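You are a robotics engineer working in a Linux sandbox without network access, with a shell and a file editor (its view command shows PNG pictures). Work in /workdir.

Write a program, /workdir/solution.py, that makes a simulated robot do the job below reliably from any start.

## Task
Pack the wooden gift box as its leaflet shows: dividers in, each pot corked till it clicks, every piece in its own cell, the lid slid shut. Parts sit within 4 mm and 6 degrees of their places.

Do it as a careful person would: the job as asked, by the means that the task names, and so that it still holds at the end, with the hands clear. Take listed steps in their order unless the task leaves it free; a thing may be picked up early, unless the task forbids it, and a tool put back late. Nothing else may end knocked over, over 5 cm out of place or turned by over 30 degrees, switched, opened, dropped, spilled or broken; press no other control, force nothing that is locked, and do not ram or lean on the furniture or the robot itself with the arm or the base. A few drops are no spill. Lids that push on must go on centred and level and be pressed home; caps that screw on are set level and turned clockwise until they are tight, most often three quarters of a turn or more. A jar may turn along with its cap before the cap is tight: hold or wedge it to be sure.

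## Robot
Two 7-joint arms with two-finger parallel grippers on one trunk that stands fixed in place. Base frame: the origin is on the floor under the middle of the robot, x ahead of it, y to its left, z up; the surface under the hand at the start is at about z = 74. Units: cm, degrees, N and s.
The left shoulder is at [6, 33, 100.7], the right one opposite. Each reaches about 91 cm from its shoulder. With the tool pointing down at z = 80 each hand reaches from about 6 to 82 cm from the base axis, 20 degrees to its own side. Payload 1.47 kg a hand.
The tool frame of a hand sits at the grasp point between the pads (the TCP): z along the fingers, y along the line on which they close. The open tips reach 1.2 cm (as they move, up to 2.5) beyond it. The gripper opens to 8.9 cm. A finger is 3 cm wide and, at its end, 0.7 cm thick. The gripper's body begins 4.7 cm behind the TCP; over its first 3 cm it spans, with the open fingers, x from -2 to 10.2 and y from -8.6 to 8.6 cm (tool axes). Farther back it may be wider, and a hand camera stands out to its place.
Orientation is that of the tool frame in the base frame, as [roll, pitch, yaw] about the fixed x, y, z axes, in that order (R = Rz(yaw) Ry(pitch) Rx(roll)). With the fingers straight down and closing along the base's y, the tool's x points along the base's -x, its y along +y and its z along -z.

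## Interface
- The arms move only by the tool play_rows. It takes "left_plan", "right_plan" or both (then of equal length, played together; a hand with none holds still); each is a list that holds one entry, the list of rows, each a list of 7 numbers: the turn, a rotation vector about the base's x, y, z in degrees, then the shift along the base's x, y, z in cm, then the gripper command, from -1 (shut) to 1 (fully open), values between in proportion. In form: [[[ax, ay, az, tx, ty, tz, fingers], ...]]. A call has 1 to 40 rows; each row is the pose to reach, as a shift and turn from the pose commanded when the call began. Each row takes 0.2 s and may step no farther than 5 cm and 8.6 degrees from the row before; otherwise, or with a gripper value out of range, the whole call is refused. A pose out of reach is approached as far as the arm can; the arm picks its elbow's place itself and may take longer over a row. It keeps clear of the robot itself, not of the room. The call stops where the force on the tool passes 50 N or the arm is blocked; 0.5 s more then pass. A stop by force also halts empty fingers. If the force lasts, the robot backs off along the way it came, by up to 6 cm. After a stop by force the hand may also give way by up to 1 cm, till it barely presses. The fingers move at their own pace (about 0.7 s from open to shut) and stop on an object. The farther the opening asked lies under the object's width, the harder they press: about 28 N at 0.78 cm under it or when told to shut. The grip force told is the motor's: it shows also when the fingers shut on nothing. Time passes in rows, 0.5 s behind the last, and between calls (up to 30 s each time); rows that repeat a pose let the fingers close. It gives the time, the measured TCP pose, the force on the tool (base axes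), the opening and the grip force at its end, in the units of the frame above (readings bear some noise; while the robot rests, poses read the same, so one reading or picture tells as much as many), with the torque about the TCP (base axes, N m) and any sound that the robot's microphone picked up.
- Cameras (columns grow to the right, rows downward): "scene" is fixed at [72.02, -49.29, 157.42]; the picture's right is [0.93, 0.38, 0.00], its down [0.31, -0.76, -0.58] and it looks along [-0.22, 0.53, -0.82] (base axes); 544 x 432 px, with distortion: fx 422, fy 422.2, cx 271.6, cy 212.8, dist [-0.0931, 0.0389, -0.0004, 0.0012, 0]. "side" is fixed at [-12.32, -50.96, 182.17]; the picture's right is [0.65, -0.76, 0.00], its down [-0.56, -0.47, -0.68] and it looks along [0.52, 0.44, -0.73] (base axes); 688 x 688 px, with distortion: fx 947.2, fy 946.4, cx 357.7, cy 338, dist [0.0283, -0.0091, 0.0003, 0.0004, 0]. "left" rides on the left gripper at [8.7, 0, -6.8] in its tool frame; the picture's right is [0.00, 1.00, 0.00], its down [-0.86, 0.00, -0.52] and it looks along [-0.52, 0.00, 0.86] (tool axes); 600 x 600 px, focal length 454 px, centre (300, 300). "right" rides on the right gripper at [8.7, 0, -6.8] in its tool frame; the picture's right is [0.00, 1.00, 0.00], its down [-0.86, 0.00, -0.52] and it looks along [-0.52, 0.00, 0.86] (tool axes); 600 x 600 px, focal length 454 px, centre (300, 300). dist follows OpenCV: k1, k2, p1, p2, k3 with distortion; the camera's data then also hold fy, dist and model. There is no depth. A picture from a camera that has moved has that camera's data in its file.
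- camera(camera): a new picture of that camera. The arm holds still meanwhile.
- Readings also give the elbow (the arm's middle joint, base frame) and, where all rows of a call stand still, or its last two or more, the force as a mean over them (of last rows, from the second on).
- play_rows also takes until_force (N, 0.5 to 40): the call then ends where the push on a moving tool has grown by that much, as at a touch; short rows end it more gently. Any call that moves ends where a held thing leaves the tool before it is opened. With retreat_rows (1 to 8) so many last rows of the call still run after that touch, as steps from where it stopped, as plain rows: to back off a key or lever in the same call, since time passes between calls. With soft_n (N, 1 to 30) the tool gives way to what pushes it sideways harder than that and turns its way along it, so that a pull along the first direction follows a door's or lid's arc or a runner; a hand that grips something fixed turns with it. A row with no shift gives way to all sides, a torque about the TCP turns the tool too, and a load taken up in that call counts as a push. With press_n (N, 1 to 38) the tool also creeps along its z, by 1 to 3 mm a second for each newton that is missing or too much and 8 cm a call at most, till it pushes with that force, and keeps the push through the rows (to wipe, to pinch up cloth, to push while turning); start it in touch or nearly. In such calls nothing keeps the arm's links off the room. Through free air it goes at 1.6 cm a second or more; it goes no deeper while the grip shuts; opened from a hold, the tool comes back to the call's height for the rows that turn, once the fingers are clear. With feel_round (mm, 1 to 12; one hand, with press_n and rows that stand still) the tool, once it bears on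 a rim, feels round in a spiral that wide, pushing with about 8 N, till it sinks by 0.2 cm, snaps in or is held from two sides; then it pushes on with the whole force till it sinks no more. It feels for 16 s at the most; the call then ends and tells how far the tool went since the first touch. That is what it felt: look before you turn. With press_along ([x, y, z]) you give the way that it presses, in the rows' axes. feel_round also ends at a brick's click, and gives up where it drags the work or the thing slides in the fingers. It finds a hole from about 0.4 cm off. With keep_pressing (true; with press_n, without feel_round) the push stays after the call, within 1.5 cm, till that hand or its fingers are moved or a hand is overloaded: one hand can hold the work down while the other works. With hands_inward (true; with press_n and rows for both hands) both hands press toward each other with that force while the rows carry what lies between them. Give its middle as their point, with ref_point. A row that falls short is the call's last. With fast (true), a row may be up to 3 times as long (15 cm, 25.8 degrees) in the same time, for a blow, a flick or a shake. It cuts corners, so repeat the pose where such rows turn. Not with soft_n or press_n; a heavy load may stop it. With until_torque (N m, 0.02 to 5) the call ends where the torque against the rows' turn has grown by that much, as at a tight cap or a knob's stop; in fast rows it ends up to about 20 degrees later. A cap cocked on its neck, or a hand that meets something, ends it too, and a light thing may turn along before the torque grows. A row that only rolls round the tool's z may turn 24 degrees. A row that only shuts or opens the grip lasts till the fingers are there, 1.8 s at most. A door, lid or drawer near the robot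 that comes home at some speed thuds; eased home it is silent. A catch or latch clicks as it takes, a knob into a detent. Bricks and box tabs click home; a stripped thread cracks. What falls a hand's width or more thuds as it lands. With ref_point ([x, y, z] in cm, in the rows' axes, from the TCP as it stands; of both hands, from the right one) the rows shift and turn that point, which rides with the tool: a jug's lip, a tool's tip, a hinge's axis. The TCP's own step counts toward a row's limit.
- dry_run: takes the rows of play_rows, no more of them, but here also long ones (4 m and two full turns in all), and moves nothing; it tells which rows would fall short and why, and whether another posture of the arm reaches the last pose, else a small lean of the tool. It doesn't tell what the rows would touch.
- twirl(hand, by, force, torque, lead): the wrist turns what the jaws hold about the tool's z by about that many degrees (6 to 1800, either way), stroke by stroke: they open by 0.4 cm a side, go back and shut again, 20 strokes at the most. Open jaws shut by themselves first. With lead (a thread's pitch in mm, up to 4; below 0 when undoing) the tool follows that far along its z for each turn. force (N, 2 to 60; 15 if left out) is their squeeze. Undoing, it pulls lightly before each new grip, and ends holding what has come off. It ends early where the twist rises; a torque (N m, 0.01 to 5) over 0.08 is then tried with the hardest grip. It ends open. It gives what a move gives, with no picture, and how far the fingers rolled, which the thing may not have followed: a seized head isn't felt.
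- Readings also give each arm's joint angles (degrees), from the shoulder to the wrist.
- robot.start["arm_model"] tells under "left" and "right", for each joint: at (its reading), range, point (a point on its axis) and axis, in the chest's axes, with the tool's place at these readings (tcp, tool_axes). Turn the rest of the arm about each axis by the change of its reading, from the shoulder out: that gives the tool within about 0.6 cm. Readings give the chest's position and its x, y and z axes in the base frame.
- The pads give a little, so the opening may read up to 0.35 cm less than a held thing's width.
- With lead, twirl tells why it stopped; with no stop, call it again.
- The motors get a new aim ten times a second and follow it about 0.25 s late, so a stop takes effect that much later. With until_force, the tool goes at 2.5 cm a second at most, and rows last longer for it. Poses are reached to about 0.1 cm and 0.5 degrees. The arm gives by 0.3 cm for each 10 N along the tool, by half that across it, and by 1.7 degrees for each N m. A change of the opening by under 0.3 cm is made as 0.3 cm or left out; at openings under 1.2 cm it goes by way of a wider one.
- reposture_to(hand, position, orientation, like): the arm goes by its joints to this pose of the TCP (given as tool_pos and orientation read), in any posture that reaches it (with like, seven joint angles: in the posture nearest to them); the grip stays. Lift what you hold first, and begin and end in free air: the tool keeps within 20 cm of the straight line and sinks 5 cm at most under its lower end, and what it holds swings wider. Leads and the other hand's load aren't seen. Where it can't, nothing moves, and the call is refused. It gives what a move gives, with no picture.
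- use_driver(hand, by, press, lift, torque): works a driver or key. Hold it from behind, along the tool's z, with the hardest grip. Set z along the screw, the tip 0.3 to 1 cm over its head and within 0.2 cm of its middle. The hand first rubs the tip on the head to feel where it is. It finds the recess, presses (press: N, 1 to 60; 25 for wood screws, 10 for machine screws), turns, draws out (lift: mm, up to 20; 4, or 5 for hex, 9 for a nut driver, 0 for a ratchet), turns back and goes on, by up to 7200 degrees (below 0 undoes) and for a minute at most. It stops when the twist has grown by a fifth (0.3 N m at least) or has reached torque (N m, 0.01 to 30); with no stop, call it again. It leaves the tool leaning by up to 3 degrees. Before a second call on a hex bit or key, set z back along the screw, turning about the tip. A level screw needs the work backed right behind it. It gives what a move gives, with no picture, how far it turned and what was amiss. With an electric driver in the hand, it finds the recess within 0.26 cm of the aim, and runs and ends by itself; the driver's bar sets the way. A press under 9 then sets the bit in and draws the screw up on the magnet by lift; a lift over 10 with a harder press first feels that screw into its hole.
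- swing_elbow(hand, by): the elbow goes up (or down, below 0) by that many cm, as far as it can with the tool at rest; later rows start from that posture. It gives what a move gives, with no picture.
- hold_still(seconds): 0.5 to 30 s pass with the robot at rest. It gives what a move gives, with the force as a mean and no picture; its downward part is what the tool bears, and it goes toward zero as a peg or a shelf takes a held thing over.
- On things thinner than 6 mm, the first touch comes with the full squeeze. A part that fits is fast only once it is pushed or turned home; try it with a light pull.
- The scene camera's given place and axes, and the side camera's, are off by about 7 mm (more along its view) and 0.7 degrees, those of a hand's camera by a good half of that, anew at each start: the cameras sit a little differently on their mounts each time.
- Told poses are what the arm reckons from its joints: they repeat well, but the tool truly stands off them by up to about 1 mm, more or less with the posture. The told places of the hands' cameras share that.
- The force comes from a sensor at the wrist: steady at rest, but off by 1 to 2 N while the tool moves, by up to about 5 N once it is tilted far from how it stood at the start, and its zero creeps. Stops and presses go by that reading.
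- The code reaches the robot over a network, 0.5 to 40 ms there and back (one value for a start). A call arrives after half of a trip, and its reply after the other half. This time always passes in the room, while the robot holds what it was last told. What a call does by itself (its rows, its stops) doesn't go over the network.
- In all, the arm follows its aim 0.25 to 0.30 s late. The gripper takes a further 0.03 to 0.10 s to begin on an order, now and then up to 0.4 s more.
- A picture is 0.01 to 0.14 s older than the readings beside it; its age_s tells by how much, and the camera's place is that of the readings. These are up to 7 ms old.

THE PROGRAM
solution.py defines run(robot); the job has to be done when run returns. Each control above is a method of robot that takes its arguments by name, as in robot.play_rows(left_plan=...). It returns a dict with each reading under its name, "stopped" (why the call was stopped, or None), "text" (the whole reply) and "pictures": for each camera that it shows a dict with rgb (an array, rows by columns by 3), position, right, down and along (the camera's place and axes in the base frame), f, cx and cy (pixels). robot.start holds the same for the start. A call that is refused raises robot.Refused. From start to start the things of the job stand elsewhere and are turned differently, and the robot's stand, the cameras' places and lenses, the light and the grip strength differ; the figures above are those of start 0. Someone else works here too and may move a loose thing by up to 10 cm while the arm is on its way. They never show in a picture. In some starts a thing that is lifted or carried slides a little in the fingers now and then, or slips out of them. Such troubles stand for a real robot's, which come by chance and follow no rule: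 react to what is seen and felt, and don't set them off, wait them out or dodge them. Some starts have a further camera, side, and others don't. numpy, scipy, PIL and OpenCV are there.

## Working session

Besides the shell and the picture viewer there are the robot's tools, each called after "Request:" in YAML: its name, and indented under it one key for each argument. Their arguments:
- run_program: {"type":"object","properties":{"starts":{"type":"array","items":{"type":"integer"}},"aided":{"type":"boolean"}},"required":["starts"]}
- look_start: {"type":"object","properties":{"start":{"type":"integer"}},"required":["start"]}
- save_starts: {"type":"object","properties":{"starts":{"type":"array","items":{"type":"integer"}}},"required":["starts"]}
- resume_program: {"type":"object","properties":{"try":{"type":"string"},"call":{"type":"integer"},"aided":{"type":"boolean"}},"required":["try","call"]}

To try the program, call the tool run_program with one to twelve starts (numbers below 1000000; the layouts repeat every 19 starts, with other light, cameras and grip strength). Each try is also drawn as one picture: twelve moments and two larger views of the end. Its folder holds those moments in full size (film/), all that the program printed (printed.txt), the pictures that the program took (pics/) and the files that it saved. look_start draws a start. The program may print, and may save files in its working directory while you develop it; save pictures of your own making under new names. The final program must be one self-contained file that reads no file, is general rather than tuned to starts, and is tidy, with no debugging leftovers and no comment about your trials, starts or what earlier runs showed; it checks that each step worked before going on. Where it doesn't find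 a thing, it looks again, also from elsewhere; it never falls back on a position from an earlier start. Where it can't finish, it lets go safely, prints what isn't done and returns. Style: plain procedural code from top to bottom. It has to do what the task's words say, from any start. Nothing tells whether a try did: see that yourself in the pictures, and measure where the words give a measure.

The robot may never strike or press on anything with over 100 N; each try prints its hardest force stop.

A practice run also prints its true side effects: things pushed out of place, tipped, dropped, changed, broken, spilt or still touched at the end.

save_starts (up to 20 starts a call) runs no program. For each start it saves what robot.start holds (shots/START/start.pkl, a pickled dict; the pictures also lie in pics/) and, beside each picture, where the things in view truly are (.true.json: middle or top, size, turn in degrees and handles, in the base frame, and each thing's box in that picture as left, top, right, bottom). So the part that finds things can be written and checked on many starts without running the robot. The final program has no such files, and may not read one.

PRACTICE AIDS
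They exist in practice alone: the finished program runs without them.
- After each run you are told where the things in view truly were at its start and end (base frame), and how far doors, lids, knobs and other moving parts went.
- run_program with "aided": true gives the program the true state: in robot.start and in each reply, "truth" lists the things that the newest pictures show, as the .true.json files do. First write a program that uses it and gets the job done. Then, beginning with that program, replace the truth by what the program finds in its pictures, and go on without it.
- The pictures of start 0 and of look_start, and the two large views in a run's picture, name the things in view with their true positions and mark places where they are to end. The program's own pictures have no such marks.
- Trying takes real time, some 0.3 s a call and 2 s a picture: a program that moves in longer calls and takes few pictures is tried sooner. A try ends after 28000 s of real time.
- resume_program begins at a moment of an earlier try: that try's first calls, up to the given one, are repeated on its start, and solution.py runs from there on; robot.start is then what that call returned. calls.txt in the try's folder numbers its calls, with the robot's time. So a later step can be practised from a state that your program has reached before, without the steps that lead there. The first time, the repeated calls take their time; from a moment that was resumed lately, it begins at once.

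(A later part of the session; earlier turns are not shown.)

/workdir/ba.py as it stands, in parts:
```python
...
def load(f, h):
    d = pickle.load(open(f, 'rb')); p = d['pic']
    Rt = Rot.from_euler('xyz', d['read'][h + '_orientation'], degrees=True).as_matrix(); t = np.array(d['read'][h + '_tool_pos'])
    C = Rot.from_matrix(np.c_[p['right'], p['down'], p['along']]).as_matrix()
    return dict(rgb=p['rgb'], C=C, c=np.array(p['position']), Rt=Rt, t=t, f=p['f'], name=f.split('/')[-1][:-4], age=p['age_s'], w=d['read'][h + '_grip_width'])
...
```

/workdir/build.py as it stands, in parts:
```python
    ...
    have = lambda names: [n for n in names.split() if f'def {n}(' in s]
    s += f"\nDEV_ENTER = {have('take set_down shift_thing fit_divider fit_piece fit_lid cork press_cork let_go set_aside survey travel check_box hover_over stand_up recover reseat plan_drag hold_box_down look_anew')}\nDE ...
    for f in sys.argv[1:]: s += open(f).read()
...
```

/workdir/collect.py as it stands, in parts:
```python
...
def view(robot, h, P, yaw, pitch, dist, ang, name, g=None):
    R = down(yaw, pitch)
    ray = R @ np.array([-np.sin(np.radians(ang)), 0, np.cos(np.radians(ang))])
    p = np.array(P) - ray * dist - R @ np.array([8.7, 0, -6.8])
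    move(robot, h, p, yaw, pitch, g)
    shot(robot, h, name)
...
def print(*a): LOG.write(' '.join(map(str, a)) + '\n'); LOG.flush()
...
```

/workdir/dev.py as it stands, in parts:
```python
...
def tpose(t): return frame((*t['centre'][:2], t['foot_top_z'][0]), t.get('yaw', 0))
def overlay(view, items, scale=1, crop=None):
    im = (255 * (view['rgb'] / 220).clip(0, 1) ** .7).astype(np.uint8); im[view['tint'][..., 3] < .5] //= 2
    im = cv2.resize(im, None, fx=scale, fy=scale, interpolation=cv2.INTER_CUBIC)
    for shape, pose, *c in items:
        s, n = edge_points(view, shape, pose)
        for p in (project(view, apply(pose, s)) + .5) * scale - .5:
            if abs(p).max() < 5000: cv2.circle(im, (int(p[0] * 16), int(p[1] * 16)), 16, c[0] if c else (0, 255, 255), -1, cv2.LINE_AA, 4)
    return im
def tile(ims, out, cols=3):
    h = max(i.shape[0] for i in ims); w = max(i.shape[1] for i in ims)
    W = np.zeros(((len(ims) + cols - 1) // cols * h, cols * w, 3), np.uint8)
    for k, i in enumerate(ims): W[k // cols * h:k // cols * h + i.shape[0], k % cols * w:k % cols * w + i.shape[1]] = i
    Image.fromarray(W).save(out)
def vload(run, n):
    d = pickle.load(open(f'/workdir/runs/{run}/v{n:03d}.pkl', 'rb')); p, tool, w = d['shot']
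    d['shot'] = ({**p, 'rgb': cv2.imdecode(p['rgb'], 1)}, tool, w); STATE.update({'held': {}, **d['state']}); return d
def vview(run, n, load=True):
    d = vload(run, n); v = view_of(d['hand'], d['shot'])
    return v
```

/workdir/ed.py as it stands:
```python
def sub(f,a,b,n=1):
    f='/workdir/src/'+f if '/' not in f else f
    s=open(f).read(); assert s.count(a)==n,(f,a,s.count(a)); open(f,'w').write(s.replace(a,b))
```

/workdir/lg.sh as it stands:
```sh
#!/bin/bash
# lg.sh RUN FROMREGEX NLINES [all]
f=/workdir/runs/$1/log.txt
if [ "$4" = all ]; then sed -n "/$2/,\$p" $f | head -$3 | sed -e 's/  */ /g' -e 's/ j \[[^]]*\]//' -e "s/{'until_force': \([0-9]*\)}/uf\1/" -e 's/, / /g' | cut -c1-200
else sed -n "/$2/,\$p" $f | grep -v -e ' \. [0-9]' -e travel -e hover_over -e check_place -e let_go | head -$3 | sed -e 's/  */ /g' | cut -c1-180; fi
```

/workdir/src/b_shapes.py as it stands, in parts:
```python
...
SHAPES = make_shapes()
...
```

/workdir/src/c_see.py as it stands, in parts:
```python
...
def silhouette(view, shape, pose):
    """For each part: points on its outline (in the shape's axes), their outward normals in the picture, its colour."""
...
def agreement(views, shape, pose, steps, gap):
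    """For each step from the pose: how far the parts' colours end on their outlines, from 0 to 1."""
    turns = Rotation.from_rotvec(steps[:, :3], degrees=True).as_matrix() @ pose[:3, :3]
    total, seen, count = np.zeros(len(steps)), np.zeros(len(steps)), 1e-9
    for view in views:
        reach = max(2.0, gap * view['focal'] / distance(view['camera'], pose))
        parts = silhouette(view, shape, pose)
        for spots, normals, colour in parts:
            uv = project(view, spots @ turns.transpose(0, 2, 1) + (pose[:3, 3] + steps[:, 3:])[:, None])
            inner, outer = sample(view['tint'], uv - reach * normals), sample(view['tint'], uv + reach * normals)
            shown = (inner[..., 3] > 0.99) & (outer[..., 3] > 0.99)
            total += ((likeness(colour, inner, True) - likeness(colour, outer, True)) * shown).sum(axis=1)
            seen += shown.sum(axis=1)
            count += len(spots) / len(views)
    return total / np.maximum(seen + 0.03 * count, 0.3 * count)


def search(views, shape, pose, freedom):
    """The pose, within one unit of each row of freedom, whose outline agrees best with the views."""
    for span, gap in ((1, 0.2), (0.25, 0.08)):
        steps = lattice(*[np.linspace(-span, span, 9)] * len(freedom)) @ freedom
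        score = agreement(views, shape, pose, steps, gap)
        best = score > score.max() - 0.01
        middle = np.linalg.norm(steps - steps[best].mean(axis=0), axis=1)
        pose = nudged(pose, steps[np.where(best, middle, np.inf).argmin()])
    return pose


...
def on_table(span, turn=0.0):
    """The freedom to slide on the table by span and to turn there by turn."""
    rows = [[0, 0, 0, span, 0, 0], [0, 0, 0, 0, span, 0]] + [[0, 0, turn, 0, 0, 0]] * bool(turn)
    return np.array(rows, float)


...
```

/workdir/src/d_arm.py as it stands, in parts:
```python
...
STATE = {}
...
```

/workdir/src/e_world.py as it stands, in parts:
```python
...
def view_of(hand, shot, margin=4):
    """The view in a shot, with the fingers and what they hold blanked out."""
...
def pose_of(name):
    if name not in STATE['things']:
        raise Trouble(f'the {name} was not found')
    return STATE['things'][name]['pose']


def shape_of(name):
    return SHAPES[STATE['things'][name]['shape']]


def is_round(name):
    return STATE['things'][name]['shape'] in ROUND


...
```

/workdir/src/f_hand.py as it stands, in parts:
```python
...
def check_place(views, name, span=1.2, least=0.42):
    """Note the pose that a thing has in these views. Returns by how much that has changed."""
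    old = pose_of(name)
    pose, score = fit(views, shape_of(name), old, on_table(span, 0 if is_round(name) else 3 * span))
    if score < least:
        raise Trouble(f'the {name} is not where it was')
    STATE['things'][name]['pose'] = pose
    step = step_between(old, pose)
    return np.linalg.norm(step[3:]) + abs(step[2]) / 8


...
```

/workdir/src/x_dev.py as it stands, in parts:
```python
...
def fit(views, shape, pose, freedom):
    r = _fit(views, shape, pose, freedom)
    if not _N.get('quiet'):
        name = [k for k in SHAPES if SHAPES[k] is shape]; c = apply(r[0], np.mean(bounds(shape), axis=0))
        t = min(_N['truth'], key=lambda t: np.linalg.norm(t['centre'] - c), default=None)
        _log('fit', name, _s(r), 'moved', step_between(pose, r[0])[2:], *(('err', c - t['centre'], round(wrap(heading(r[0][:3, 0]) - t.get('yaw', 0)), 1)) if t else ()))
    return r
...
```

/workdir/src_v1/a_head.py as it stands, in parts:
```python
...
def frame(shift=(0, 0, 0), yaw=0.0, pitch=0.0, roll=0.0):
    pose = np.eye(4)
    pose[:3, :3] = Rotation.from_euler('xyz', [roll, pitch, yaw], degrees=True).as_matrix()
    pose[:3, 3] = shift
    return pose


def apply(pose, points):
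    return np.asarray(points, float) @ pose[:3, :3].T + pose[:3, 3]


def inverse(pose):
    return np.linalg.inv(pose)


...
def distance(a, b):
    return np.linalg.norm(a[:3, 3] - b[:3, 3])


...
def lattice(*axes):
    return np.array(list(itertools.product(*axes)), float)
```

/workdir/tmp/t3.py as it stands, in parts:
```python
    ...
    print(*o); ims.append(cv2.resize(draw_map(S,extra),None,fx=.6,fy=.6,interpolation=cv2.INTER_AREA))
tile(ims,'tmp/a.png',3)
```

```bash
cd /workdir && for s in 9 12; do ./lg.sh 011_start$s hold_box_down 22 all | cut -c1-190| tail -21; done; python3 - <<'E'
exec(open('dev.py').read())
import re
ims=[]
for s in (9,5):
    L=open(f'runs/011_start{s}/log.txt').read(); L=L[L.index('hold_box_down'):]
    n=int(re.findall(r'pic (\d+)',L)[0]); v=vview(f'011_start{s}',n); ims.append(overlay(v,[])[50:450,50:550])
tile(ims,'tmp/a.png',2)
E
```

```text
 601.7 . 340 play r 1 [30.00 -50.04 104.04 y-75.0 t0.2] w 0.0 F [0.1 -0.4 -0.4] M [0.05 0.01 0.0] 
 607.4 . 341 repo r [52.95 -16.08 90.97 y85.7 t0.2] w 0.0 F [0.0 -0.5 -0.7] M [0.08 -0.01 0.0] 
 610.6 . 342 play r 13 uf12 [52.98 -16.24 85.36 y85.7 t0.3] w 0.0 F [-0.2 -0.4 -0.5] M [0.06 -0.03 0.0] 
 612.9 . 343 play r 9 uf5 [52.97 -16.21 83.92 y85.7 t0.2] w 0.0 F [-0.1 -0.3 -0.1] M [0.03 -0.01 0.0] stopped in row 9 (right hand): the force on the tool changed 
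 612.9 feel right [52.98 -16.17 83.25 y85.7 t0.0] 5 0.25 -> 0.67
 614.7 . 344 play r 6 {'press_n': 18} [52.99 -16.20 83.91 y85.7 t0.2] w 0.0 F [-8.5 -3.8 17.0] M [0.01 0.21 0.02] 
 616.9 . 345 play l 8 uf12 [55.47 16.36 83.88 y-184.1 t0.4] w 1.58 F [0.6 0.3 1.9] M [-0.32 0.05 0.0] 
 617.9 . 346 play l 2 uf12 [55.43 16.38 83.79 y-184.4 t0.7] w 1.58 F [0.5 -0.2 2.3] M [-0.46 0.11 0.07] 
 622.5 . 347 play l 20 uf9 [55.20 12.49 83.71 y-184.1 t0.7] w 1.58 F [0.1 0.9 2.7] M [-0.3 0.07 -0.02] 
 622.5 feel left [55.17 12.43 83.69 y-184.3 t0.3] 9 0.20 -> 0.06
 623.5 . 348 play l 1 [55.16 12.45 83.62 y-184.1 t1.2] w 2.63 F [-0.1 -0.2 0.1] M [0.04 -0.03 -0.02] 
 628.9 . 349 play l 24 uf12 [54.69 5.33 83.70 y-184.2 t0.7] w 2.63 F [0.0 0.4 0.0] M [-0.03 -0.02 -0.02] 
 633.7 . 350 play l 21 uf12 [54.38 -0.17 83.61 y-184.2 t0.9] w 2.81 F [-1.8 10.5 3.0] M [0.23 -0.02 -0.03] 
 633.7 feel left [54.17 -0.91 83.69 y-184.3 t0.0] 12 0.30 -> 0.76
 634.7 . 351 play l 1 [54.35 -0.47 83.62 y-184.2 t0.7] w 3.46 F [1.4 6.3 -0.1] M [0.07 -0.03 -0.07] 
 637.1 . 352 play l 5 [54.24 -0.83 91.00 y-184.4 t0.3] w 3.31 F [-0.3 -0.2 -0.3] M [0.05 -0.05 -0.02] 
 638.5 . 353 play r 1 [53.13 -16.20 83.89 y85.7 t0.1] w 0.0 F [-7.8 -4.1 18.0] M [-0.02 0.15 0.01] 
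 639.5 . 354 play r 5 [52.97 -16.21 86.90 y85.7 t0.1] w 0.4 F [-0.3 -0.7 -0.8] M [0.1 -0.02 -0.01] stopped in row 3 (right hand): the held thing left the tool; 
 639.5 check_box left
 640.5 . 355 play r 2 [52.94 -16.21 90.98 y85.7 t0.1] w 0.4 F [-0.2 -0.2 -0.9] M [0.04 -0.03 -0.01] 
 646.2 . 356 repo r [29.97 -49.96 103.97 y-75.2 t0.2] w 0.4 F [-0.1 -0.3 -0.7] M [0.05 -0.01 -0.01] 
 618.1 . 374 play l 1 [30.02 49.97 103.98 y75.1 t0.2] w 0.0 F [0.2 -0.6 0.0] M [0.07 0.02 0.01] 
 623.1 . 375 repo l [65.87 9.51 90.97 y-118.0 t0.2] w 0.0 F [0.2 -0.5 -0.3] M [0.06 0.03 0.01] 
 626.3 . 376 play l 13 uf12 [65.94 9.56 85.38 y-117.5 t0.4] w 0.0 F [0.1 -0.4 0.0] M [0.05 0.03 0.01] 
 628.6 . 377 play l 9 uf5 [65.90 9.47 83.89 y-117.6 t0.2] w 0.0 F [0.1 -0.1 0.6] M [0.05 0.07 0.01] stopped in row 9 (left hand): the force on the tool changed 
 628.6 feel left [65.89 9.51 83.25 y-117.8 t0.0] 5 0.25 -> 0.64
 630.4 . 378 play l 6 {'press_n': 18} [66.01 9.42 83.90 y-117.6 t0.5] w 0.0 F [-7.7 2.9 18.2] M [0.17 0.27 -0.01] 
 632.6 . 379 play r 8 uf12 [50.69 -19.38 83.84 y-207.8 t0.8] w 1.61 F [-0.1 -0.1 1.0] M [0.09 -0.05 -0.03] 
 638.0 . 380 play r 20 uf9 [52.54 -15.87 83.62 y-207.8 t0.4] w 1.61 F [-0.1 0.6 1.2] M [0.17 -0.12 0.0] 
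 638.0 feel right [52.53 -15.88 83.68 y-207.8 t0.3] 9 0.20 -> -0.01
 639.1 . 381 play r 1 [52.56 -15.93 83.56 y-207.8 t0.4] w 2.6 F [-0.3 0.2 0.4] M [-0.03 -0.04 0.01] 
 644.4 . 382 play r 24 uf12 [55.86 -9.54 83.56 y-207.8 t0.5] w 2.65 F [-0.4 0.0 0.4] M [-0.04 -0.03 0.02] 
 649.2 . 383 play r 21 uf12 [58.67 -4.51 83.54 y-208.1 t0.8] w 2.81 F [-5.4 -7.2 2.3] M [-0.16 0.1 0.07] 
 649.2 feel right [58.77 -4.03 83.68 y-207.8 t0.0] 12 0.30 -> 0.47
 654.7 . 384 play l 1 [66.19 9.52 83.89 y-117.6 t1.0] w 0.0 F [-4.6 3.8 18.3] M [0.16 0.25 -0.03] 
 655.7 . 385 play l 5 [65.90 9.52 86.05 y-117.5 t0.2] w 0.39 F [0.0 -0.6 -0.2] M [0.1 -0.01 0.02] stopped in row 3 (left hand): the held thing left the tool; 
 657.5 . 386 play r 1 [58.83 -4.03 83.73 y-207.9 t0.3] w 3.12 F [-0.2 0.4 0.3] M [-0.06 -0.02 0.02] 
 659.0 . 387 play r 5 [58.81 -4.01 90.97 y-207.9 t0.3] w 3.12 F [-0.5 0.5 0.3] M [-0.09 -0.07 0.02] 
 659.0 check_box right
 660.0 . 388 play l 2 [65.89 9.47 90.91 y-117.5 t0.3] w 0.39 F [0.5 -0.6 -0.2] M [0.07 0.07 0.01] 
 665.1 . 389 repo l [30.04 49.98 103.97 y75.1 t0.2] w 0.39 F [0.5 -0.5 -0.1] M [0.06 0.05 0.03] 
 666.2 . 390 repo r [59.36 0.45 94.96 y-217.8 t0.1] w 3.12 F [-0.1 0.1 0.3] M [-0.02 -0.01 0.01] 
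```

View /workdir/tmp/a.png

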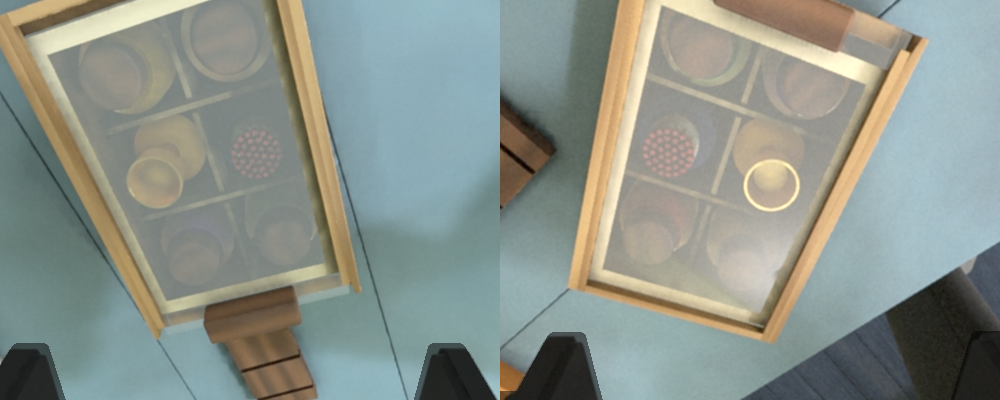

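```bash
cd /workdir && for s in 2 7 11 12; do echo "== $s"; n=$(grep -n 'slipped out' runs/011_start$s/log.txt | head -1 | cut -d: -f1); sed -n "$((n-5)),$((n+1))p" runs/011_start$s/log.txt | sed -e 's/  */ /g' -e 's/ j \[[^]]*\]//' -e 's/ M \[[^]]*\]//' | cut -c1-190; done; echo; grep -h HELD runs/011_start*/log.txt | awk '{for(i=1;i<=NF;i++) if($i=="tilt"){z=$(i-1); if(z=="]")z=$(i-2); gsub(/\]/,"",z); if(z+0>0.3||$(i+1)>1) print}}' | tr -s ' ' | cut -c1-90 | head -40; grep -c 'take ' runs/011_start*/log.txt | cut -d: -f2 | paste -sd+ | bc
```

```text
== 2
 582.4 check_place . cork 4 0.80 0.30 -> 0.02
 583.5 . 358 play l 1 [37.51 -25.80 77.08 y-269.8 t0.4] w 2.75 F [0.0, 0.5, 0.0] 
 583.5 hover_over left purple pot . 0.35
 583.5 travel left [39.70 33.11 84.08 y-250.0 t0.4]
 587.9 . 359 play l 24 [38.62 4.69 84.09 y-259.9 t0.4] w 0.0 F [0.3, 0.1, -0.5] stopped in row 20 (left hand): the held thing left the tool; 
 587.9 TROUBLE the cork 4 slipped out of the fingers
 587.9 look_anew
== 7
 131.2 . 81 play l 1 [61.50 19.13 78.09 y-179.6 t0.4] w 0.28 F [-0.2, -0.1, 0.0] 
 132.6 . 82 play l 4 [61.51 19.13 80.60 y-179.5 t0.4] w 0.28 F [0.0, 0.2, -0.2] 
 132.6 hover_over left box . 0.45
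 132.6 travel left [52.46 -5.64 87.37 y-268.5 t0.0]
 137.0 . 83 play l 19 [52.44 -5.68 87.36 y-268.6 t0.2] w 0.0 F [0.0, -0.2, 0.0] stopped in row 19 (left hand): the held thing left the tool; 
 137.0 TROUBLE the long divider slipped out of the fingers
 137.0 look_anew
== 11
 487.7 check_place . yellow pot 0.80 0.30 -> 0.05
 488.9 . 288 play l 1 [59.30 30.41 81.00 y-260.0 t0.2] w 2.75 F [-0.1, 0.4, -0.4] 
 488.9 hover_over left box . 0.45
 488.9 travel left [57.41 20.09 90.68 y-181.3 t0.2]
 490.5 . 289 play l 18 [59.22 30.20 90.63 y-258.0 t0.2] w 0.0 F [0.2, 0.4, -0.5] stopped in row 6 (left hand): the held thing left the tool; 
 490.5 TROUBLE the yellow pot slipped out of the fingers
 490.5 look_anew
== 12
 371.7 check_place . burner 0.80 0.30 -> 0.04
 372.7 . 225 play l 1 [47.28 -11.08 79.77 y59.6 t0.2] w 2.73 F [0.9, -0.3, 0.0] 
 372.7 hover_over left box . 0.45
 372.7 travel left [59.56 3.30 89.45 y-207.7 t0.2]
 374.3 . 226 play l 20 [47.23 -11.12 88.97 y59.6 t0.3] w 0.0 F [0.7, -0.3, 0.2] stopped in row 5 (left hand): the held thing left the tool; 
 374.3 TROUBLE the burner slipped out of the fingers
 374.3 look_anew

 250.4 HELD red pot [-0.03 -0.12 0.74] tilt 1 yaw -131.5
 312.6 HELD green pot [-0.2 -0.05 0.77] tilt 0 yaw 168.9
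 440.0 HELD yellow pot [ 0.04 -0.11 0.73] tilt 0 yaw -174.1
 521.7 HELD purple pot [-0.17 -0.1 0.66] tilt 1 yaw -120.9
 357.2 HELD cork [-0.09 -0.01 0. ] tilt 31 yaw 90.6
 360.1 HELD cork [-0.09 -0.03 0. ] tilt 31 yaw 90.8
 362.7 HELD cork [-0.05 -0.02 -0.03] tilt 31 yaw 90.8
 365.0 HELD cork [-0.06 -0.05 0.01] tilt 31 yaw 90.8
 465.6 HELD red pot [0.08 0. 0.76] tilt 0 yaw 179.0
 527.0 HELD green pot [-0.19 -0.02 0.71] tilt 0 yaw -157.1
 648.1 HELD yellow pot [-0.12 -0.03 0.76] tilt 0 yaw 11.9
 721.9 HELD purple pot [-0.2 0.02 0.67] tilt 0 yaw 49.9
 228.4 HELD cork [-0.13 0.02 0.35] tilt 0 yaw 24.0
 261.3 HELD red pot [-0.15 -0.06 0.65] tilt 0 yaw 61.6
 318.0 HELD green pot [-0.16 -0.1 0.66] tilt 0 yaw -81.1
 379.9 HELD brass burner [ 0.16 -0.02 0. ] tilt 2 yaw 59.5
 281.1 HELD red pot [ 0.09 -0.01 0.62] tilt 0 yaw -175.5
 349.1 HELD green pot [-0.09 0.09 0.72] tilt 0 yaw 45.7
 511.3 HELD yellow pot [-0.11 -0.03 0.72] tilt 0 yaw 163.4
 570.4 HELD purple pot [-0.16 0.05 0.68] tilt 0 yaw -54.6
 182.4 HELD short divider [-0.11 0.11 0.06] tilt 31 yaw -0.9
 185.2 HELD short divider [-0.48 0.18 0.19] tilt 28 yaw -1.0
 188.0 HELD short divider [-0.53 0.13 0.04] tilt 28 yaw -0.8
 190.3 HELD short divider [-0.52 0.02 0.08] tilt 28 yaw -1.0
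 220.1 HELD short divider [-0.5 0.1 0.16] tilt 28 yaw -1.0
 222.7 HELD short divider [-0.51 0.22 0.05] tilt 28 yaw -0.8
 225.0 HELD short divider [-0.54 0.19 0.03] tilt 28 yaw -0.9
 227.4 HELD short divider [-0.51 0.1 0.06] tilt 28 yaw -0.7
 268.8 HELD short divider [-0.54 0.16 0.18] tilt 3 yaw -0.5
 390.0 HELD red pot [ 0.13 -0.09 0.67] tilt 0 yaw -10.1
 451.1 HELD green pot [ 0.07 -0.08 0.69] tilt 0 yaw 87.2
 560.3 HELD yellow pot [ 0.01 -0.09 0.67] tilt 0 yaw 13.7
 644.8 HELD cork [-0.25 0.15 -0.01] tilt 180 yaw -120.8
 377.9 HELD red pot [-0.18 -0.03 0.72] tilt 0 yaw -46.9
 443.9 HELD green pot [-0.19 0.01 0.7 ] tilt 1 yaw -93.2
 504.8 HELD match holder [ 0.08 -0.05 1.26] tilt 1 yaw -113.0
 563.9 HELD yellow pot [-0.05 0. 0.66] tilt 0 yaw 175.7
 624.5 HELD purple pot [-0.14 0. 0.69] tilt 0 yaw 0.6
 209.5 HELD short divider [0.01 0.04 0.2 ] tilt 3 yaw -0.4
 276.5 HELD short divider [0.07 0.03 0.09] tilt 2 yaw -0.2bash: bc: command not found
```

```bash
cd /workdir && ./lg.sh 011_start2 'fit_divider first' 30 all | grep -v -e travel -e hover | tail -14 | cut -c1-150; ./lg.sh 011_start2 'slipped out' 40 | cut -c1-170 | grep -e 'find cork' -e take -e 'fit \[' -e feel -e TROUB | head -14; echo; n=$(grep -n 'not stay put' runs/011_start5/log.txt | head -1 | cut -d: -f1); head -$n runs/011_start5/log.txt | grep -e 'fit \[' -e hover | tail -6 | tr -s ' ' | cut -c1-150
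```

```text
 154.8 pic 25 left
 154.8 fit ['short'] ([56.59 30.60 74.40 y-0.1 t0.0] 0.75) moved [-0.01 -0.09 0.03 0. ] err [0.09 0.1 0. ] -0.1
 154.8 check_place . first short divider 0.60 0.30 -> 0.10
 157.3 . 102 play l 9 [54.50 30.56 87.05 y-179.9 t0.2] w 1.49 F [0.1 0.2 0.0] M [-0.02 0.01 -0.01] 
 160.1 . 103 play l 11 uf12 [54.51 30.61 82.36 y-180.3 t0.2] w 1.49 F [0.2 0.2 0.2] M [-0.03 0.02 0.0] 
 162.5 . 104 play l 9 {'until_force': 6.0} [54.46 30.64 78.05 y-179.7 t0.3] w 1.49 F [0.2 0.2 0.0] M [-0.02 0.02 -0.01] 
 162.5 feel left [54.49 30.60 78.09 y-180.1 t0.0] -> -0.04
 163.7 . 105 play l 1 [54.47 30.62 78.05 y-179.7 t0.3] w 0.27 F [-0.2 0.5 0.0] M [-0.08 -0.03 0.0] 
 165.1 . 106 play l 4 [54.50 30.57 80.60 y-179.7 t0.3] w 0.27 F [0.0 0.3 -0.4] M [-0.04 0.0 -0.01] 
 169.5 . 107 play l 19 [61.38 5.39 87.32 y-170.3 t0.2] w 0.27 F [-0.1 0.0 0.0] M [0.0 -0.02 -0.02] 
 169.5 pic 26 left
 169.5 HELD short divider [-0.2 0.12 -0.02] tilt 1 yaw -0.7
 169.5 fit ['box'] ([61.97 14.74 74.00 y-260.6 t0.0] 0.71) moved [-0.71 -0. 0.73 0. ] err [0.07 0.84 0.04] -0.6
 169.5 check_place . box -> 0.82
 587.9 TROUBLE the cork 4 slipped out of the fingers
 618.6 find cork (46.1 2.5 0) 0.76 (56.7 -20.2 0) 0.39 (59.0 -20.6 0) 0.37 (55.4 34.7 0) 0.29 (51.1 59.2 0) 0.26 (36.4 59.2 0) 0.16
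 618.6 take left cork 4 [-0.00 -0.00 3.13 y90.0 t0.0] 2.74
 635.5 fit ['cork'] ([45.92 2.25 74.00 y0.0 t0.0] 0.72) moved [ 0. -0.19 -0.23 0. ]
 638.7 feel left [45.92 2.25 77.13 y90.0 t0.0] -> -0.01
 638.7 fit ['cork'] ([45.88 2.26 74.00 y0.0 t0.0] 0.55) moved [ 0. -0.03 0.01 0. ]
 644.8 fit ['purple pot'] ([39.66 33.07 74.00 y0.0 t0.0] 0.77) moved [ 0. -0.11 -0.01 0. ] err [0.06 0.17 0. ] 41.0
 648.5 feel left [39.64 33.04 80.47 y-250.0 t0.4] 7 0.20 -> 1.13
 654.5 fit ['purple corked'] ([39.71 33.00 74.00 y0.0 t0.0] 0.60) moved [ 0. 0.05 -0.06 0. ] err [0.11 0.1 0.72] 40.0
 658.3 feel left [39.71 33.00 81.82 y-250.0 t0.0] 5 0.25 -> 1.31
 665.9 feel left [39.71 33.00 80.62 y-250.0 t0.0] 40 0.10 -> 0.11
 667.5 TROUBLE the cork of the purple pot did not click

 617.0 hover_over right box . 0.45
 622.0 fit ['box'] ([57.23 -2.73 74.00 y-61.2 t0.0] 0.75) moved [-0.25 -0.77 1.24 0. ] err [-0.57 1.17 0.04] -0.2
 623.2 fit ['box'] ([56.56 -1.46 74.00 y-61.2 t0.0] 0.64) moved [ 0.03 -0.67 1.27 0. ] err [-0.04 0.14 1.44] -90.2
 624.6 fit ['box'] ([56.21 -0.76 74.00 y-61.1 t0.0] 0.60) moved [ 0.05 -0.35 0.7 0. ] err [-0.39 0.84 1.44] -90.1
 625.9 fit ['box'] ([55.77 -0.05 74.00 y-61.1 t0.0] 0.61) moved [ 0.04 -0.44 0.71 0. ] err [-0.83 1.55 1.44] -90.1
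 627.1 fit ['box'] ([54.92 1.56 74.00 y-61.1 t0.0] 0.65) moved [-0.03 -0.85 1.61 0. ] err [-2.68 -0.44 0.94] -141.1
```

```bash
cd /workdir
cat > tmp/hov.py <<'E'
exec(open('/workdir/dev.py').read())
import re
def cases(runs, what):
    for run in runs:
        L=open(f'runs/{run}/log.txt').read().splitlines(); last=None
        for i,l in enumerate(L):
            m=re.search(r' pic (\d+)',l)
            if m and ' pic ' not in L[i-3]+L[i-1]+L[i-2]:
                nxt=' '.join(L[i+1:i+4])
                if f'check_place . {what}' in nxt and ' pic ' not in nxt: yield run,int(m[1])
if __name__=='__main__':
    runs=[f'011_start{s}' for s in range(1,13)]; out=[]
    for run,n in cases(runs,'box'):
        d=vload(run,n); T=[t for t in d['truth'] if t['name']=='gift box']
        if not T: continue
        T=tpose(T[0]); v=view_of(d['hand'],d['shot']); held=STATE['held'].get(d['hand'],{}).get('name','-')
        steps=np.array([[0,0,0,*(T[:3,0]*k)] for k in (-1.2,-.8,-.4,0,.4,.8,1.2)])
        row=[]
        for off in ((0.15,0.12),(-0.15,-0.12)):
            p,s=fit([v],SHAPES['box'],T@frame((*off,0),0.4),on_table(1.2,3.6)); row.append(apply(inverse(T),p[:3,3])[:2])
        e=abs(np.array(row)).max(axis=0); out.append((*e,s))
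        if e.max()>.25: print(run,n,held,np.array(row).ravel(),round(s,2),agreement([v],SHAPES['box'],T,steps,.2))
    out=np.array(out); print(len(out),np.percentile(out,[5,50,90,99],axis=0).T)
E
python3 tmp/hov.py 2>&1 | tail -40
```

```text
011_start1 19 long divider [-0.04 -0.08 -0.09 -0.33] 0.54 [0.09 0.11 0.19 0.69 0.21 0.18 0.16]
011_start2 27 first short divider [ 0.02 -0.23  0.9  -0.23] 0.85 [0.06 0.06 0.07 0.35 0.05 0.08 0.06]
011_start3 26 long divider [0.01 1.22 0.01 0.  ] 0.88 [0.19 0.21 0.23 0.84 0.31 0.27 0.25]
011_start3 27 long divider [1.4  0.06 1.03 0.06] 0.52 [0.43 0.46 0.48 0.82 0.56 0.62 0.64]
011_start3 30 first short divider [0.04 0.02 0.58 0.02] 0.71 [0.55 0.59 0.76 0.87 0.81 0.8  0.58]
011_start3 34 second short divider [0.05 0.03 0.58 0.03] 0.71 [0.56 0.56 0.75 0.88 0.79 0.79 0.58]
011_start3 50 green pot [-0.01  0.03 -0.91  0.02] 0.72 [0.72 0.7  0.68 0.94 0.63 0.53 0.48]
011_start3 74 purple pot [-0.    0.01 -0.57  0.01] 0.69 [0.64 0.65 0.64 0.92 0.61 0.58 0.57]
011_start4 24 long divider [ 0.   -0.31  0.01 -0.64] 0.69 [0.15 0.19 0.23 0.9  0.31 0.28 0.22]
011_start4 25 long divider [ 1.52 -0.02  0.02 -0.03] 0.88 [0.45 0.49 0.54 0.89 0.59 0.64 0.66]
011_start4 40 red pot [ 0.06 -0.11  1.13 -0.11] 0.75 [0.16 0.17 0.19 0.51 0.22 0.24 0.25]
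011_start4 48 green pot [-0.9  -0.03 -0.01 -0.03] 0.91 [0.62 0.63 0.62 0.89 0.6  0.56 0.52]
011_start4 82 purple pot [-0.88 -0.03  0.01 -0.03] 0.92 [0.77 0.74 0.76 0.93 0.67 0.57 0.45]
011_start5 27 long divider [1.55 0.02 0.02 0.04] 0.85 [0.47 0.49 0.55 0.88 0.61 0.64 0.66]
011_start5 74 purple pot [-0.78  0.07 -0.02  0.06] 0.94 [0.34 0.36 0.36 0.62 0.37 0.34 0.31]
011_start6 34 first short divider [ 1.02 -0.07  0.06 -0.08] 0.9 [0.48 0.53 0.53 0.85 0.81 0.81 0.81]
011_start6 38 second short divider [ 0.77 -0.06  0.06 -0.06] 0.91 [0.52 0.56 0.55 0.91 0.82 0.82 0.82]
011_start6 80 purple pot [-0.89  0.15 -0.    0.15] 0.93 [0.25 0.25 0.24 0.51 0.21 0.2  0.19]
011_start6 84 lid [0.04 0.12 0.71 0.12] 0.61 [0.45 0.47 0.47 0.61 0.51 0.5  0.5 ]
011_start8 67 purple pot [ 0.05 -0.01 -1.54  0.  ] 0.69 [0.68 0.67 0.66 0.93 0.62 0.61 0.6 ]
011_start8 69 - [-0.82  0.01 -0.49  0.  ] 0.7 [0.61 0.65 0.63 0.85 0.51 0.52 0.6 ]
011_start9 20 long divider [ 1.03 -0.06  0.02 -0.06] 0.87 [0.44 0.47 0.48 0.93 0.71 0.7  0.68]
011_start9 22 long divider [ 1.46 -0.07  0.01 -0.06] 0.83 [0.49 0.52 0.55 0.86 0.55 0.57 0.61]
011_start9 29 second short divider [ 0.96 -0.05  0.02 -0.04] 0.9 [0.55 0.6  0.61 0.91 0.84 0.83 0.62]
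011_start9 45 green pot [-0.94  0.03 -0.05  0.02] 0.93 [0.71 0.7  0.69 0.95 0.65 0.63 0.6 ]
011_start9 53 match holder [-0.06 -0.39 -0.06 -0.39] 0.63 [0.51 0.51 0.5  0.94 0.49 0.52 0.54]
011_start10 34 second short divider [0.05 0.02 0.45 0.02] 0.8 [0.6  0.75 0.81 0.92 0.86 0.74 0.61]
011_start10 53 red pot [ 1.06 -0.03  0.02 -0.03] 0.9 [0.48 0.51 0.51 0.86 0.58 0.58 0.58]
011_start10 65 burner [-0.    0.02 -0.01  0.9 ] 0.67 [0.52 0.52 0.52 0.92 0.52 0.52 0.53]
011_start10 93 lid [ 0.56  0.02 -0.05  0.02] 0.7 [0.42 0.44 0.47 0.58 0.5  0.5  0.47]
011_start11 20 long divider [ 1.47 -0.08  1.09 -0.08] 0.58 [0.47 0.45 0.48 0.74 0.53 0.57 0.59]
011_start12 22 long divider [-0.02  0.94 -0.03 -0.03] 0.91 [0.17 0.16 0.17 0.84 0.24 0.23 0.23]
011_start12 23 long divider [ 1.94 -0.15  0.27 -0.14] 0.57 [0.36 0.35 0.36 0.54 0.5  0.43 0.45]
168 [[0.   0.05 0.88 1.54]
 [0.01 0.05 0.12 0.92]
 [0.67 0.88 0.93 0.95]]
```

```bash
cd /workdir && python3 - <<'E'
exec(open('ed.py').read())
sub('c_see.py',"""        reach = max(2.0, gap * view['focal'] / distance(view['camera'], pose))
        parts = silhouette(view, shape, pose)
        for spots, normals, colour in parts:
""","""        for spots, normals, colour in silhouette(view, shape, pose):
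            depth = (apply(pose, spots) - view['camera'][:3, 3]) @ view['camera'][:3, 2]
            reach = np.maximum(2.0, gap * view['focal'] / np.maximum(depth, 5))[:, None]
""")
sub('c_see.py',"""    for span, gap in ((1, 0.2), (0.25, 0.08)):
        steps = lattice(*[np.linspace(-span, span, 9)] * len(freedom)) @ freedom
        score = agreement(views, shape, pose, steps, gap)
""","""    for span, gap in STAGES:
        amounts = lattice(*[np.linspace(-span, span, 9)] * len(freedom))
        steps = amounts @ freedom
        score = agreement(views, shape, pose, steps, gap) - PRIOR * np.linalg.norm(amounts, axis=1)
""")
E
cat > tmp/hov2.py <<'E'
exec(open('/workdir/tmp/hov.py').read().split("if __name__")[0])
from multiprocessing import Pool
NAMES={'box':'gift box','lid':'sliding lid','burner':'brass burner','cork':'cork'}
runs=[f'011_start{s}' for s in range(1,13)]
def work(job):
    global STAGES,PRIOR
    run,n,what=job; d=vload(run,n); rng=np.random.default_rng(n)
    name=[k for k in STATE['things'] if k.startswith(what)]
    if not name: return None
    name=min(name,key=lambda k:distance(pose_of(k),d['shot'][1]))
    T=[tpose(t) for t in d['truth'] if t['name']==NAMES.get(what,what) and t['tilt']<3]
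    T=[t for t in T if distance(t,pose_of(name))<1.5]
    if not T: return None
    T=T[0]; v=view_of(d['hand'],d['shot']); res=[]
    offs=[(rng.uniform(-a,a,2),rng.uniform(-b,b)*(not is_round(name))) for a,b in ((.2,.6),(.2,.6),(.9,2.5))]
    for STAGES,PRIOR in VAR:
        res.append([])
        for off,yaw in offs:
            p,s=fit([v],shape_of(name),T@frame((*off,0),yaw),on_table(1.2,0 if is_round(name) else 3.6)); res[-1].append((distance(p,T),s))
    return res
VAR=eval(sys.argv[1])
for what in sys.argv[2:]:
    jobs=[(r,n,what) for r,n in cases(runs,what)]
    R=np.array([r for r in Pool(2).map(work,jobs) if r]); print(what,len(R))
    for k,var in enumerate(VAR): print('  ',var,'near bad',(R[:,k,:2,0]>.3).sum(),'far bad',(R[:,k,2,0]>.3).sum(),'med',np.median(R[:,k,:2,0]).round(3),'score',np.percentile(R[:,k,:2,1],[1,10,50]))
E
time python3 tmp/hov2.py "[(((1,.2),(.25,.08)),0),(((1,.2),(.25,.08)),.08),(((1,.3),(.3,.1)),0.08),(((1,.3),(.3,.1)),0.15),(((1,.4),(.4,.15),(.1,.07)),0.1)]" box
```

```text
box 165
   (((1, 0.2), (0.25, 0.08)), 0) near bad 3 far bad 2 med 0.071 score [0.65 0.77 0.89]
   (((1, 0.2), (0.25, 0.08)), 0.08) near bad 1 far bad 3 med 0.071 score [0.61 0.77 0.89]
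   (((1, 0.3), (0.3, 0.1)), 0.08) near bad 0 far bad 0 med 0.069 score [0.65 0.77 0.89]
   (((1, 0.3), (0.3, 0.1)), 0.15) near bad 0 far bad 1 med 0.069 score [0.65 0.77 0.89]
   (((1, 0.4), (0.4, 0.15), (0.1, 0.07)), 0.1) near bad 0 far bad 0 med 0.069 score [0.65 0.77 0.89]
real	0m28.102s
user	0m55.058s
sys	0m0.403s
```

```bash
cd /workdir && time python3 tmp/hov2.py "[(((1,.2),(.25,.08)),0),(((1,.3),(.3,.1)),0.08),(((1,.3),(.3,.1)),0.04)]" cork 'red pot' 'yellow pot' 'green pot' 'purple pot' burner 'match holder' lid | cut -c1-110
```

```text
cork 97
   (((1, 0.2), (0.25, 0.08)), 0) near bad 0 far bad 0 med 0.135 score [0.64 0.76 0.84]
   (((1, 0.3), (0.3, 0.1)), 0.08) near bad 0 far bad 0 med 0.135 score [0.64 0.76 0.84]
   (((1, 0.3), (0.3, 0.1)), 0.04) near bad 0 far bad 0 med 0.136 score [0.64 0.76 0.84]
red pot 44
   (((1, 0.2), (0.25, 0.08)), 0) near bad 0 far bad 0 med 0.079 score [0.51 0.61 0.77]
   (((1, 0.3), (0.3, 0.1)), 0.08) near bad 0 far bad 0 med 0.087 score [0.51 0.61 0.77]
   (((1, 0.3), (0.3, 0.1)), 0.04) near bad 0 far bad 0 med 0.089 score [0.51 0.61 0.77]
yellow pot 48
   (((1, 0.2), (0.25, 0.08)), 0) near bad 2 far bad 0 med 0.073 score [0.33 0.58 0.74]
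   (((1, 0.3), (0.3, 0.1)), 0.08) near bad 2 far bad 1 med 0.076 score [0.32 0.58 0.74]
   (((1, 0.3), (0.3, 0.1)), 0.04) near bad 2 far bad 1 med 0.076 score [0.32 0.58 0.74]
green pot 46
   (((1, 0.2), (0.25, 0.08)), 0) near bad 0 far bad 0 med 0.119 score [0.52 0.61 0.71]
   (((1, 0.3), (0.3, 0.1)), 0.08) near bad 0 far bad 0 med 0.119 score [0.52 0.6  0.72]
   (((1, 0.3), (0.3, 0.1)), 0.04) near bad 0 far bad 0 med 0.119 score [0.52 0.61 0.72]
purple pot 49
   (((1, 0.2), (0.25, 0.08)), 0) near bad 0 far bad 0 med 0.112 score [0.45 0.5  0.68]
   (((1, 0.3), (0.3, 0.1)), 0.08) near bad 0 far bad 0 med 0.109 score [0.45 0.49 0.68]
   (((1, 0.3), (0.3, 0.1)), 0.04) near bad 0 far bad 0 med 0.109 score [0.45 0.49 0.68]
burner 26
   (((1, 0.2), (0.25, 0.08)), 0) near bad 0 far bad 0 med 0.069 score [0.53 0.61 0.66]
   (((1, 0.3), (0.3, 0.1)), 0.08) near bad 0 far bad 0 med 0.064 score [0.55 0.61 0.66]
   (((1, 0.3), (0.3, 0.1)), 0.04) near bad 0 far bad 0 med 0.064 score [0.55 0.61 0.66]
match holder 22
   (((1, 0.2), (0.25, 0.08)), 0) near bad 0 far bad 0 med 0.072 score [0.33 0.64 0.76]
   (((1, 0.3), (0.3, 0.1)), 0.08) near bad 0 far bad 0 med 0.072 score [0.34 0.64 0.76]
   (((1, 0.3), (0.3, 0.1)), 0.04) near bad 0 far bad 0 med 0.072 score [0.34 0.64 0.76]
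lid 17
   (((1, 0.2), (0.25, 0.08)), 0) near bad 0 far bad 0 med 0.069 score [0.62 0.67 0.72]
   (((1, 0.3), (0.3, 0.1)), 0.08) near bad 0 far bad 0 med 0.069 score [0.63 0.67 0.72]
   (((1, 0.3), (0.3, 0.1)), 0.04) near bad 0 far bad 0 med 0.069 score [0.63 0.67 0.72]
real	0m16.626s
user	0m29.858s
sys	0m1.219s
```

```bash
cd /workdir && python3 - <<'E'
exec(open('ed.py').read())
sub('c_see.py',"in STAGES:","in ((1, 0.3), (0.3, 0.1)):")
sub('c_see.py',"- PRIOR *","- 0.06 *")
sub('c_see.py',"whose outline agrees best with the views.\"\"\"","whose outline agrees best with the views; near is better.\"\"\"")
E
python3 - <<'E'
exec(open('/workdir/dev.py').read())
import re
for run,name in (('011_start4','cork'),('011_start10','red pot'),('010_start12','cork')):
    L=open(f'runs/{run}/log.txt').read(); i=L.index('not where it was'); n=int(re.findall(r'pic (\d+)',L[:i])[-1])
    print(run,n,[l.strip()[:60] for l in L[:i].splitlines() if ' take ' in l][-2:])
    seen={}
    for k in range(1,n+9):
        d=pickle.load(open(f'runs/{run}/v{k:03d}.pkl','rb'))
        for t in d['truth']:
            if t['name']==name and t['centre'][2]<76.5: seen.setdefault(tuple(round(c) for c in t['centre'][:2]),[]).append(k)
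    print({p:(k[0],k[-1]) for p,k in seen.items()})
E
```

```text
011_start4 59 ['444.1   take right match holder [0.00 -0.00 5.73 y-250.0 t0.', '468.7     take right cork 4 [0.00 -0.00 3.13 y-260.0 t0.0] 2']
{(56, -45): (1, 67), (40, -31): (1, 43), (52, -38): (1, 58), (54, -13): (1, 18), (58, -21): (19, 35), (57, -37): (59, 67)}
011_start10 38 ['273.1   take right second short divider [-2.10 -0.00 3.69 y-', '330.2     take left cork 2 [-0.00 -0.00 3.13 y60.0 t0.0] 2.7']
{(43, -11): (1, 18), (44, -20): (19, 46)}
010_start12 56 ['401.2   take left yellow pot [0.00 -0.00 6.98 y-210.0 t0.0] ', '423.0     take left cork 2 [0.00 -0.00 3.13 y-210.0 t0.0] 2.']
{(37, 5): (1, 50), (50, -3): (1, 30), (53, 8): (1, 37), (41, -10): (1, 55), (43, -17): (56, 64)}
```

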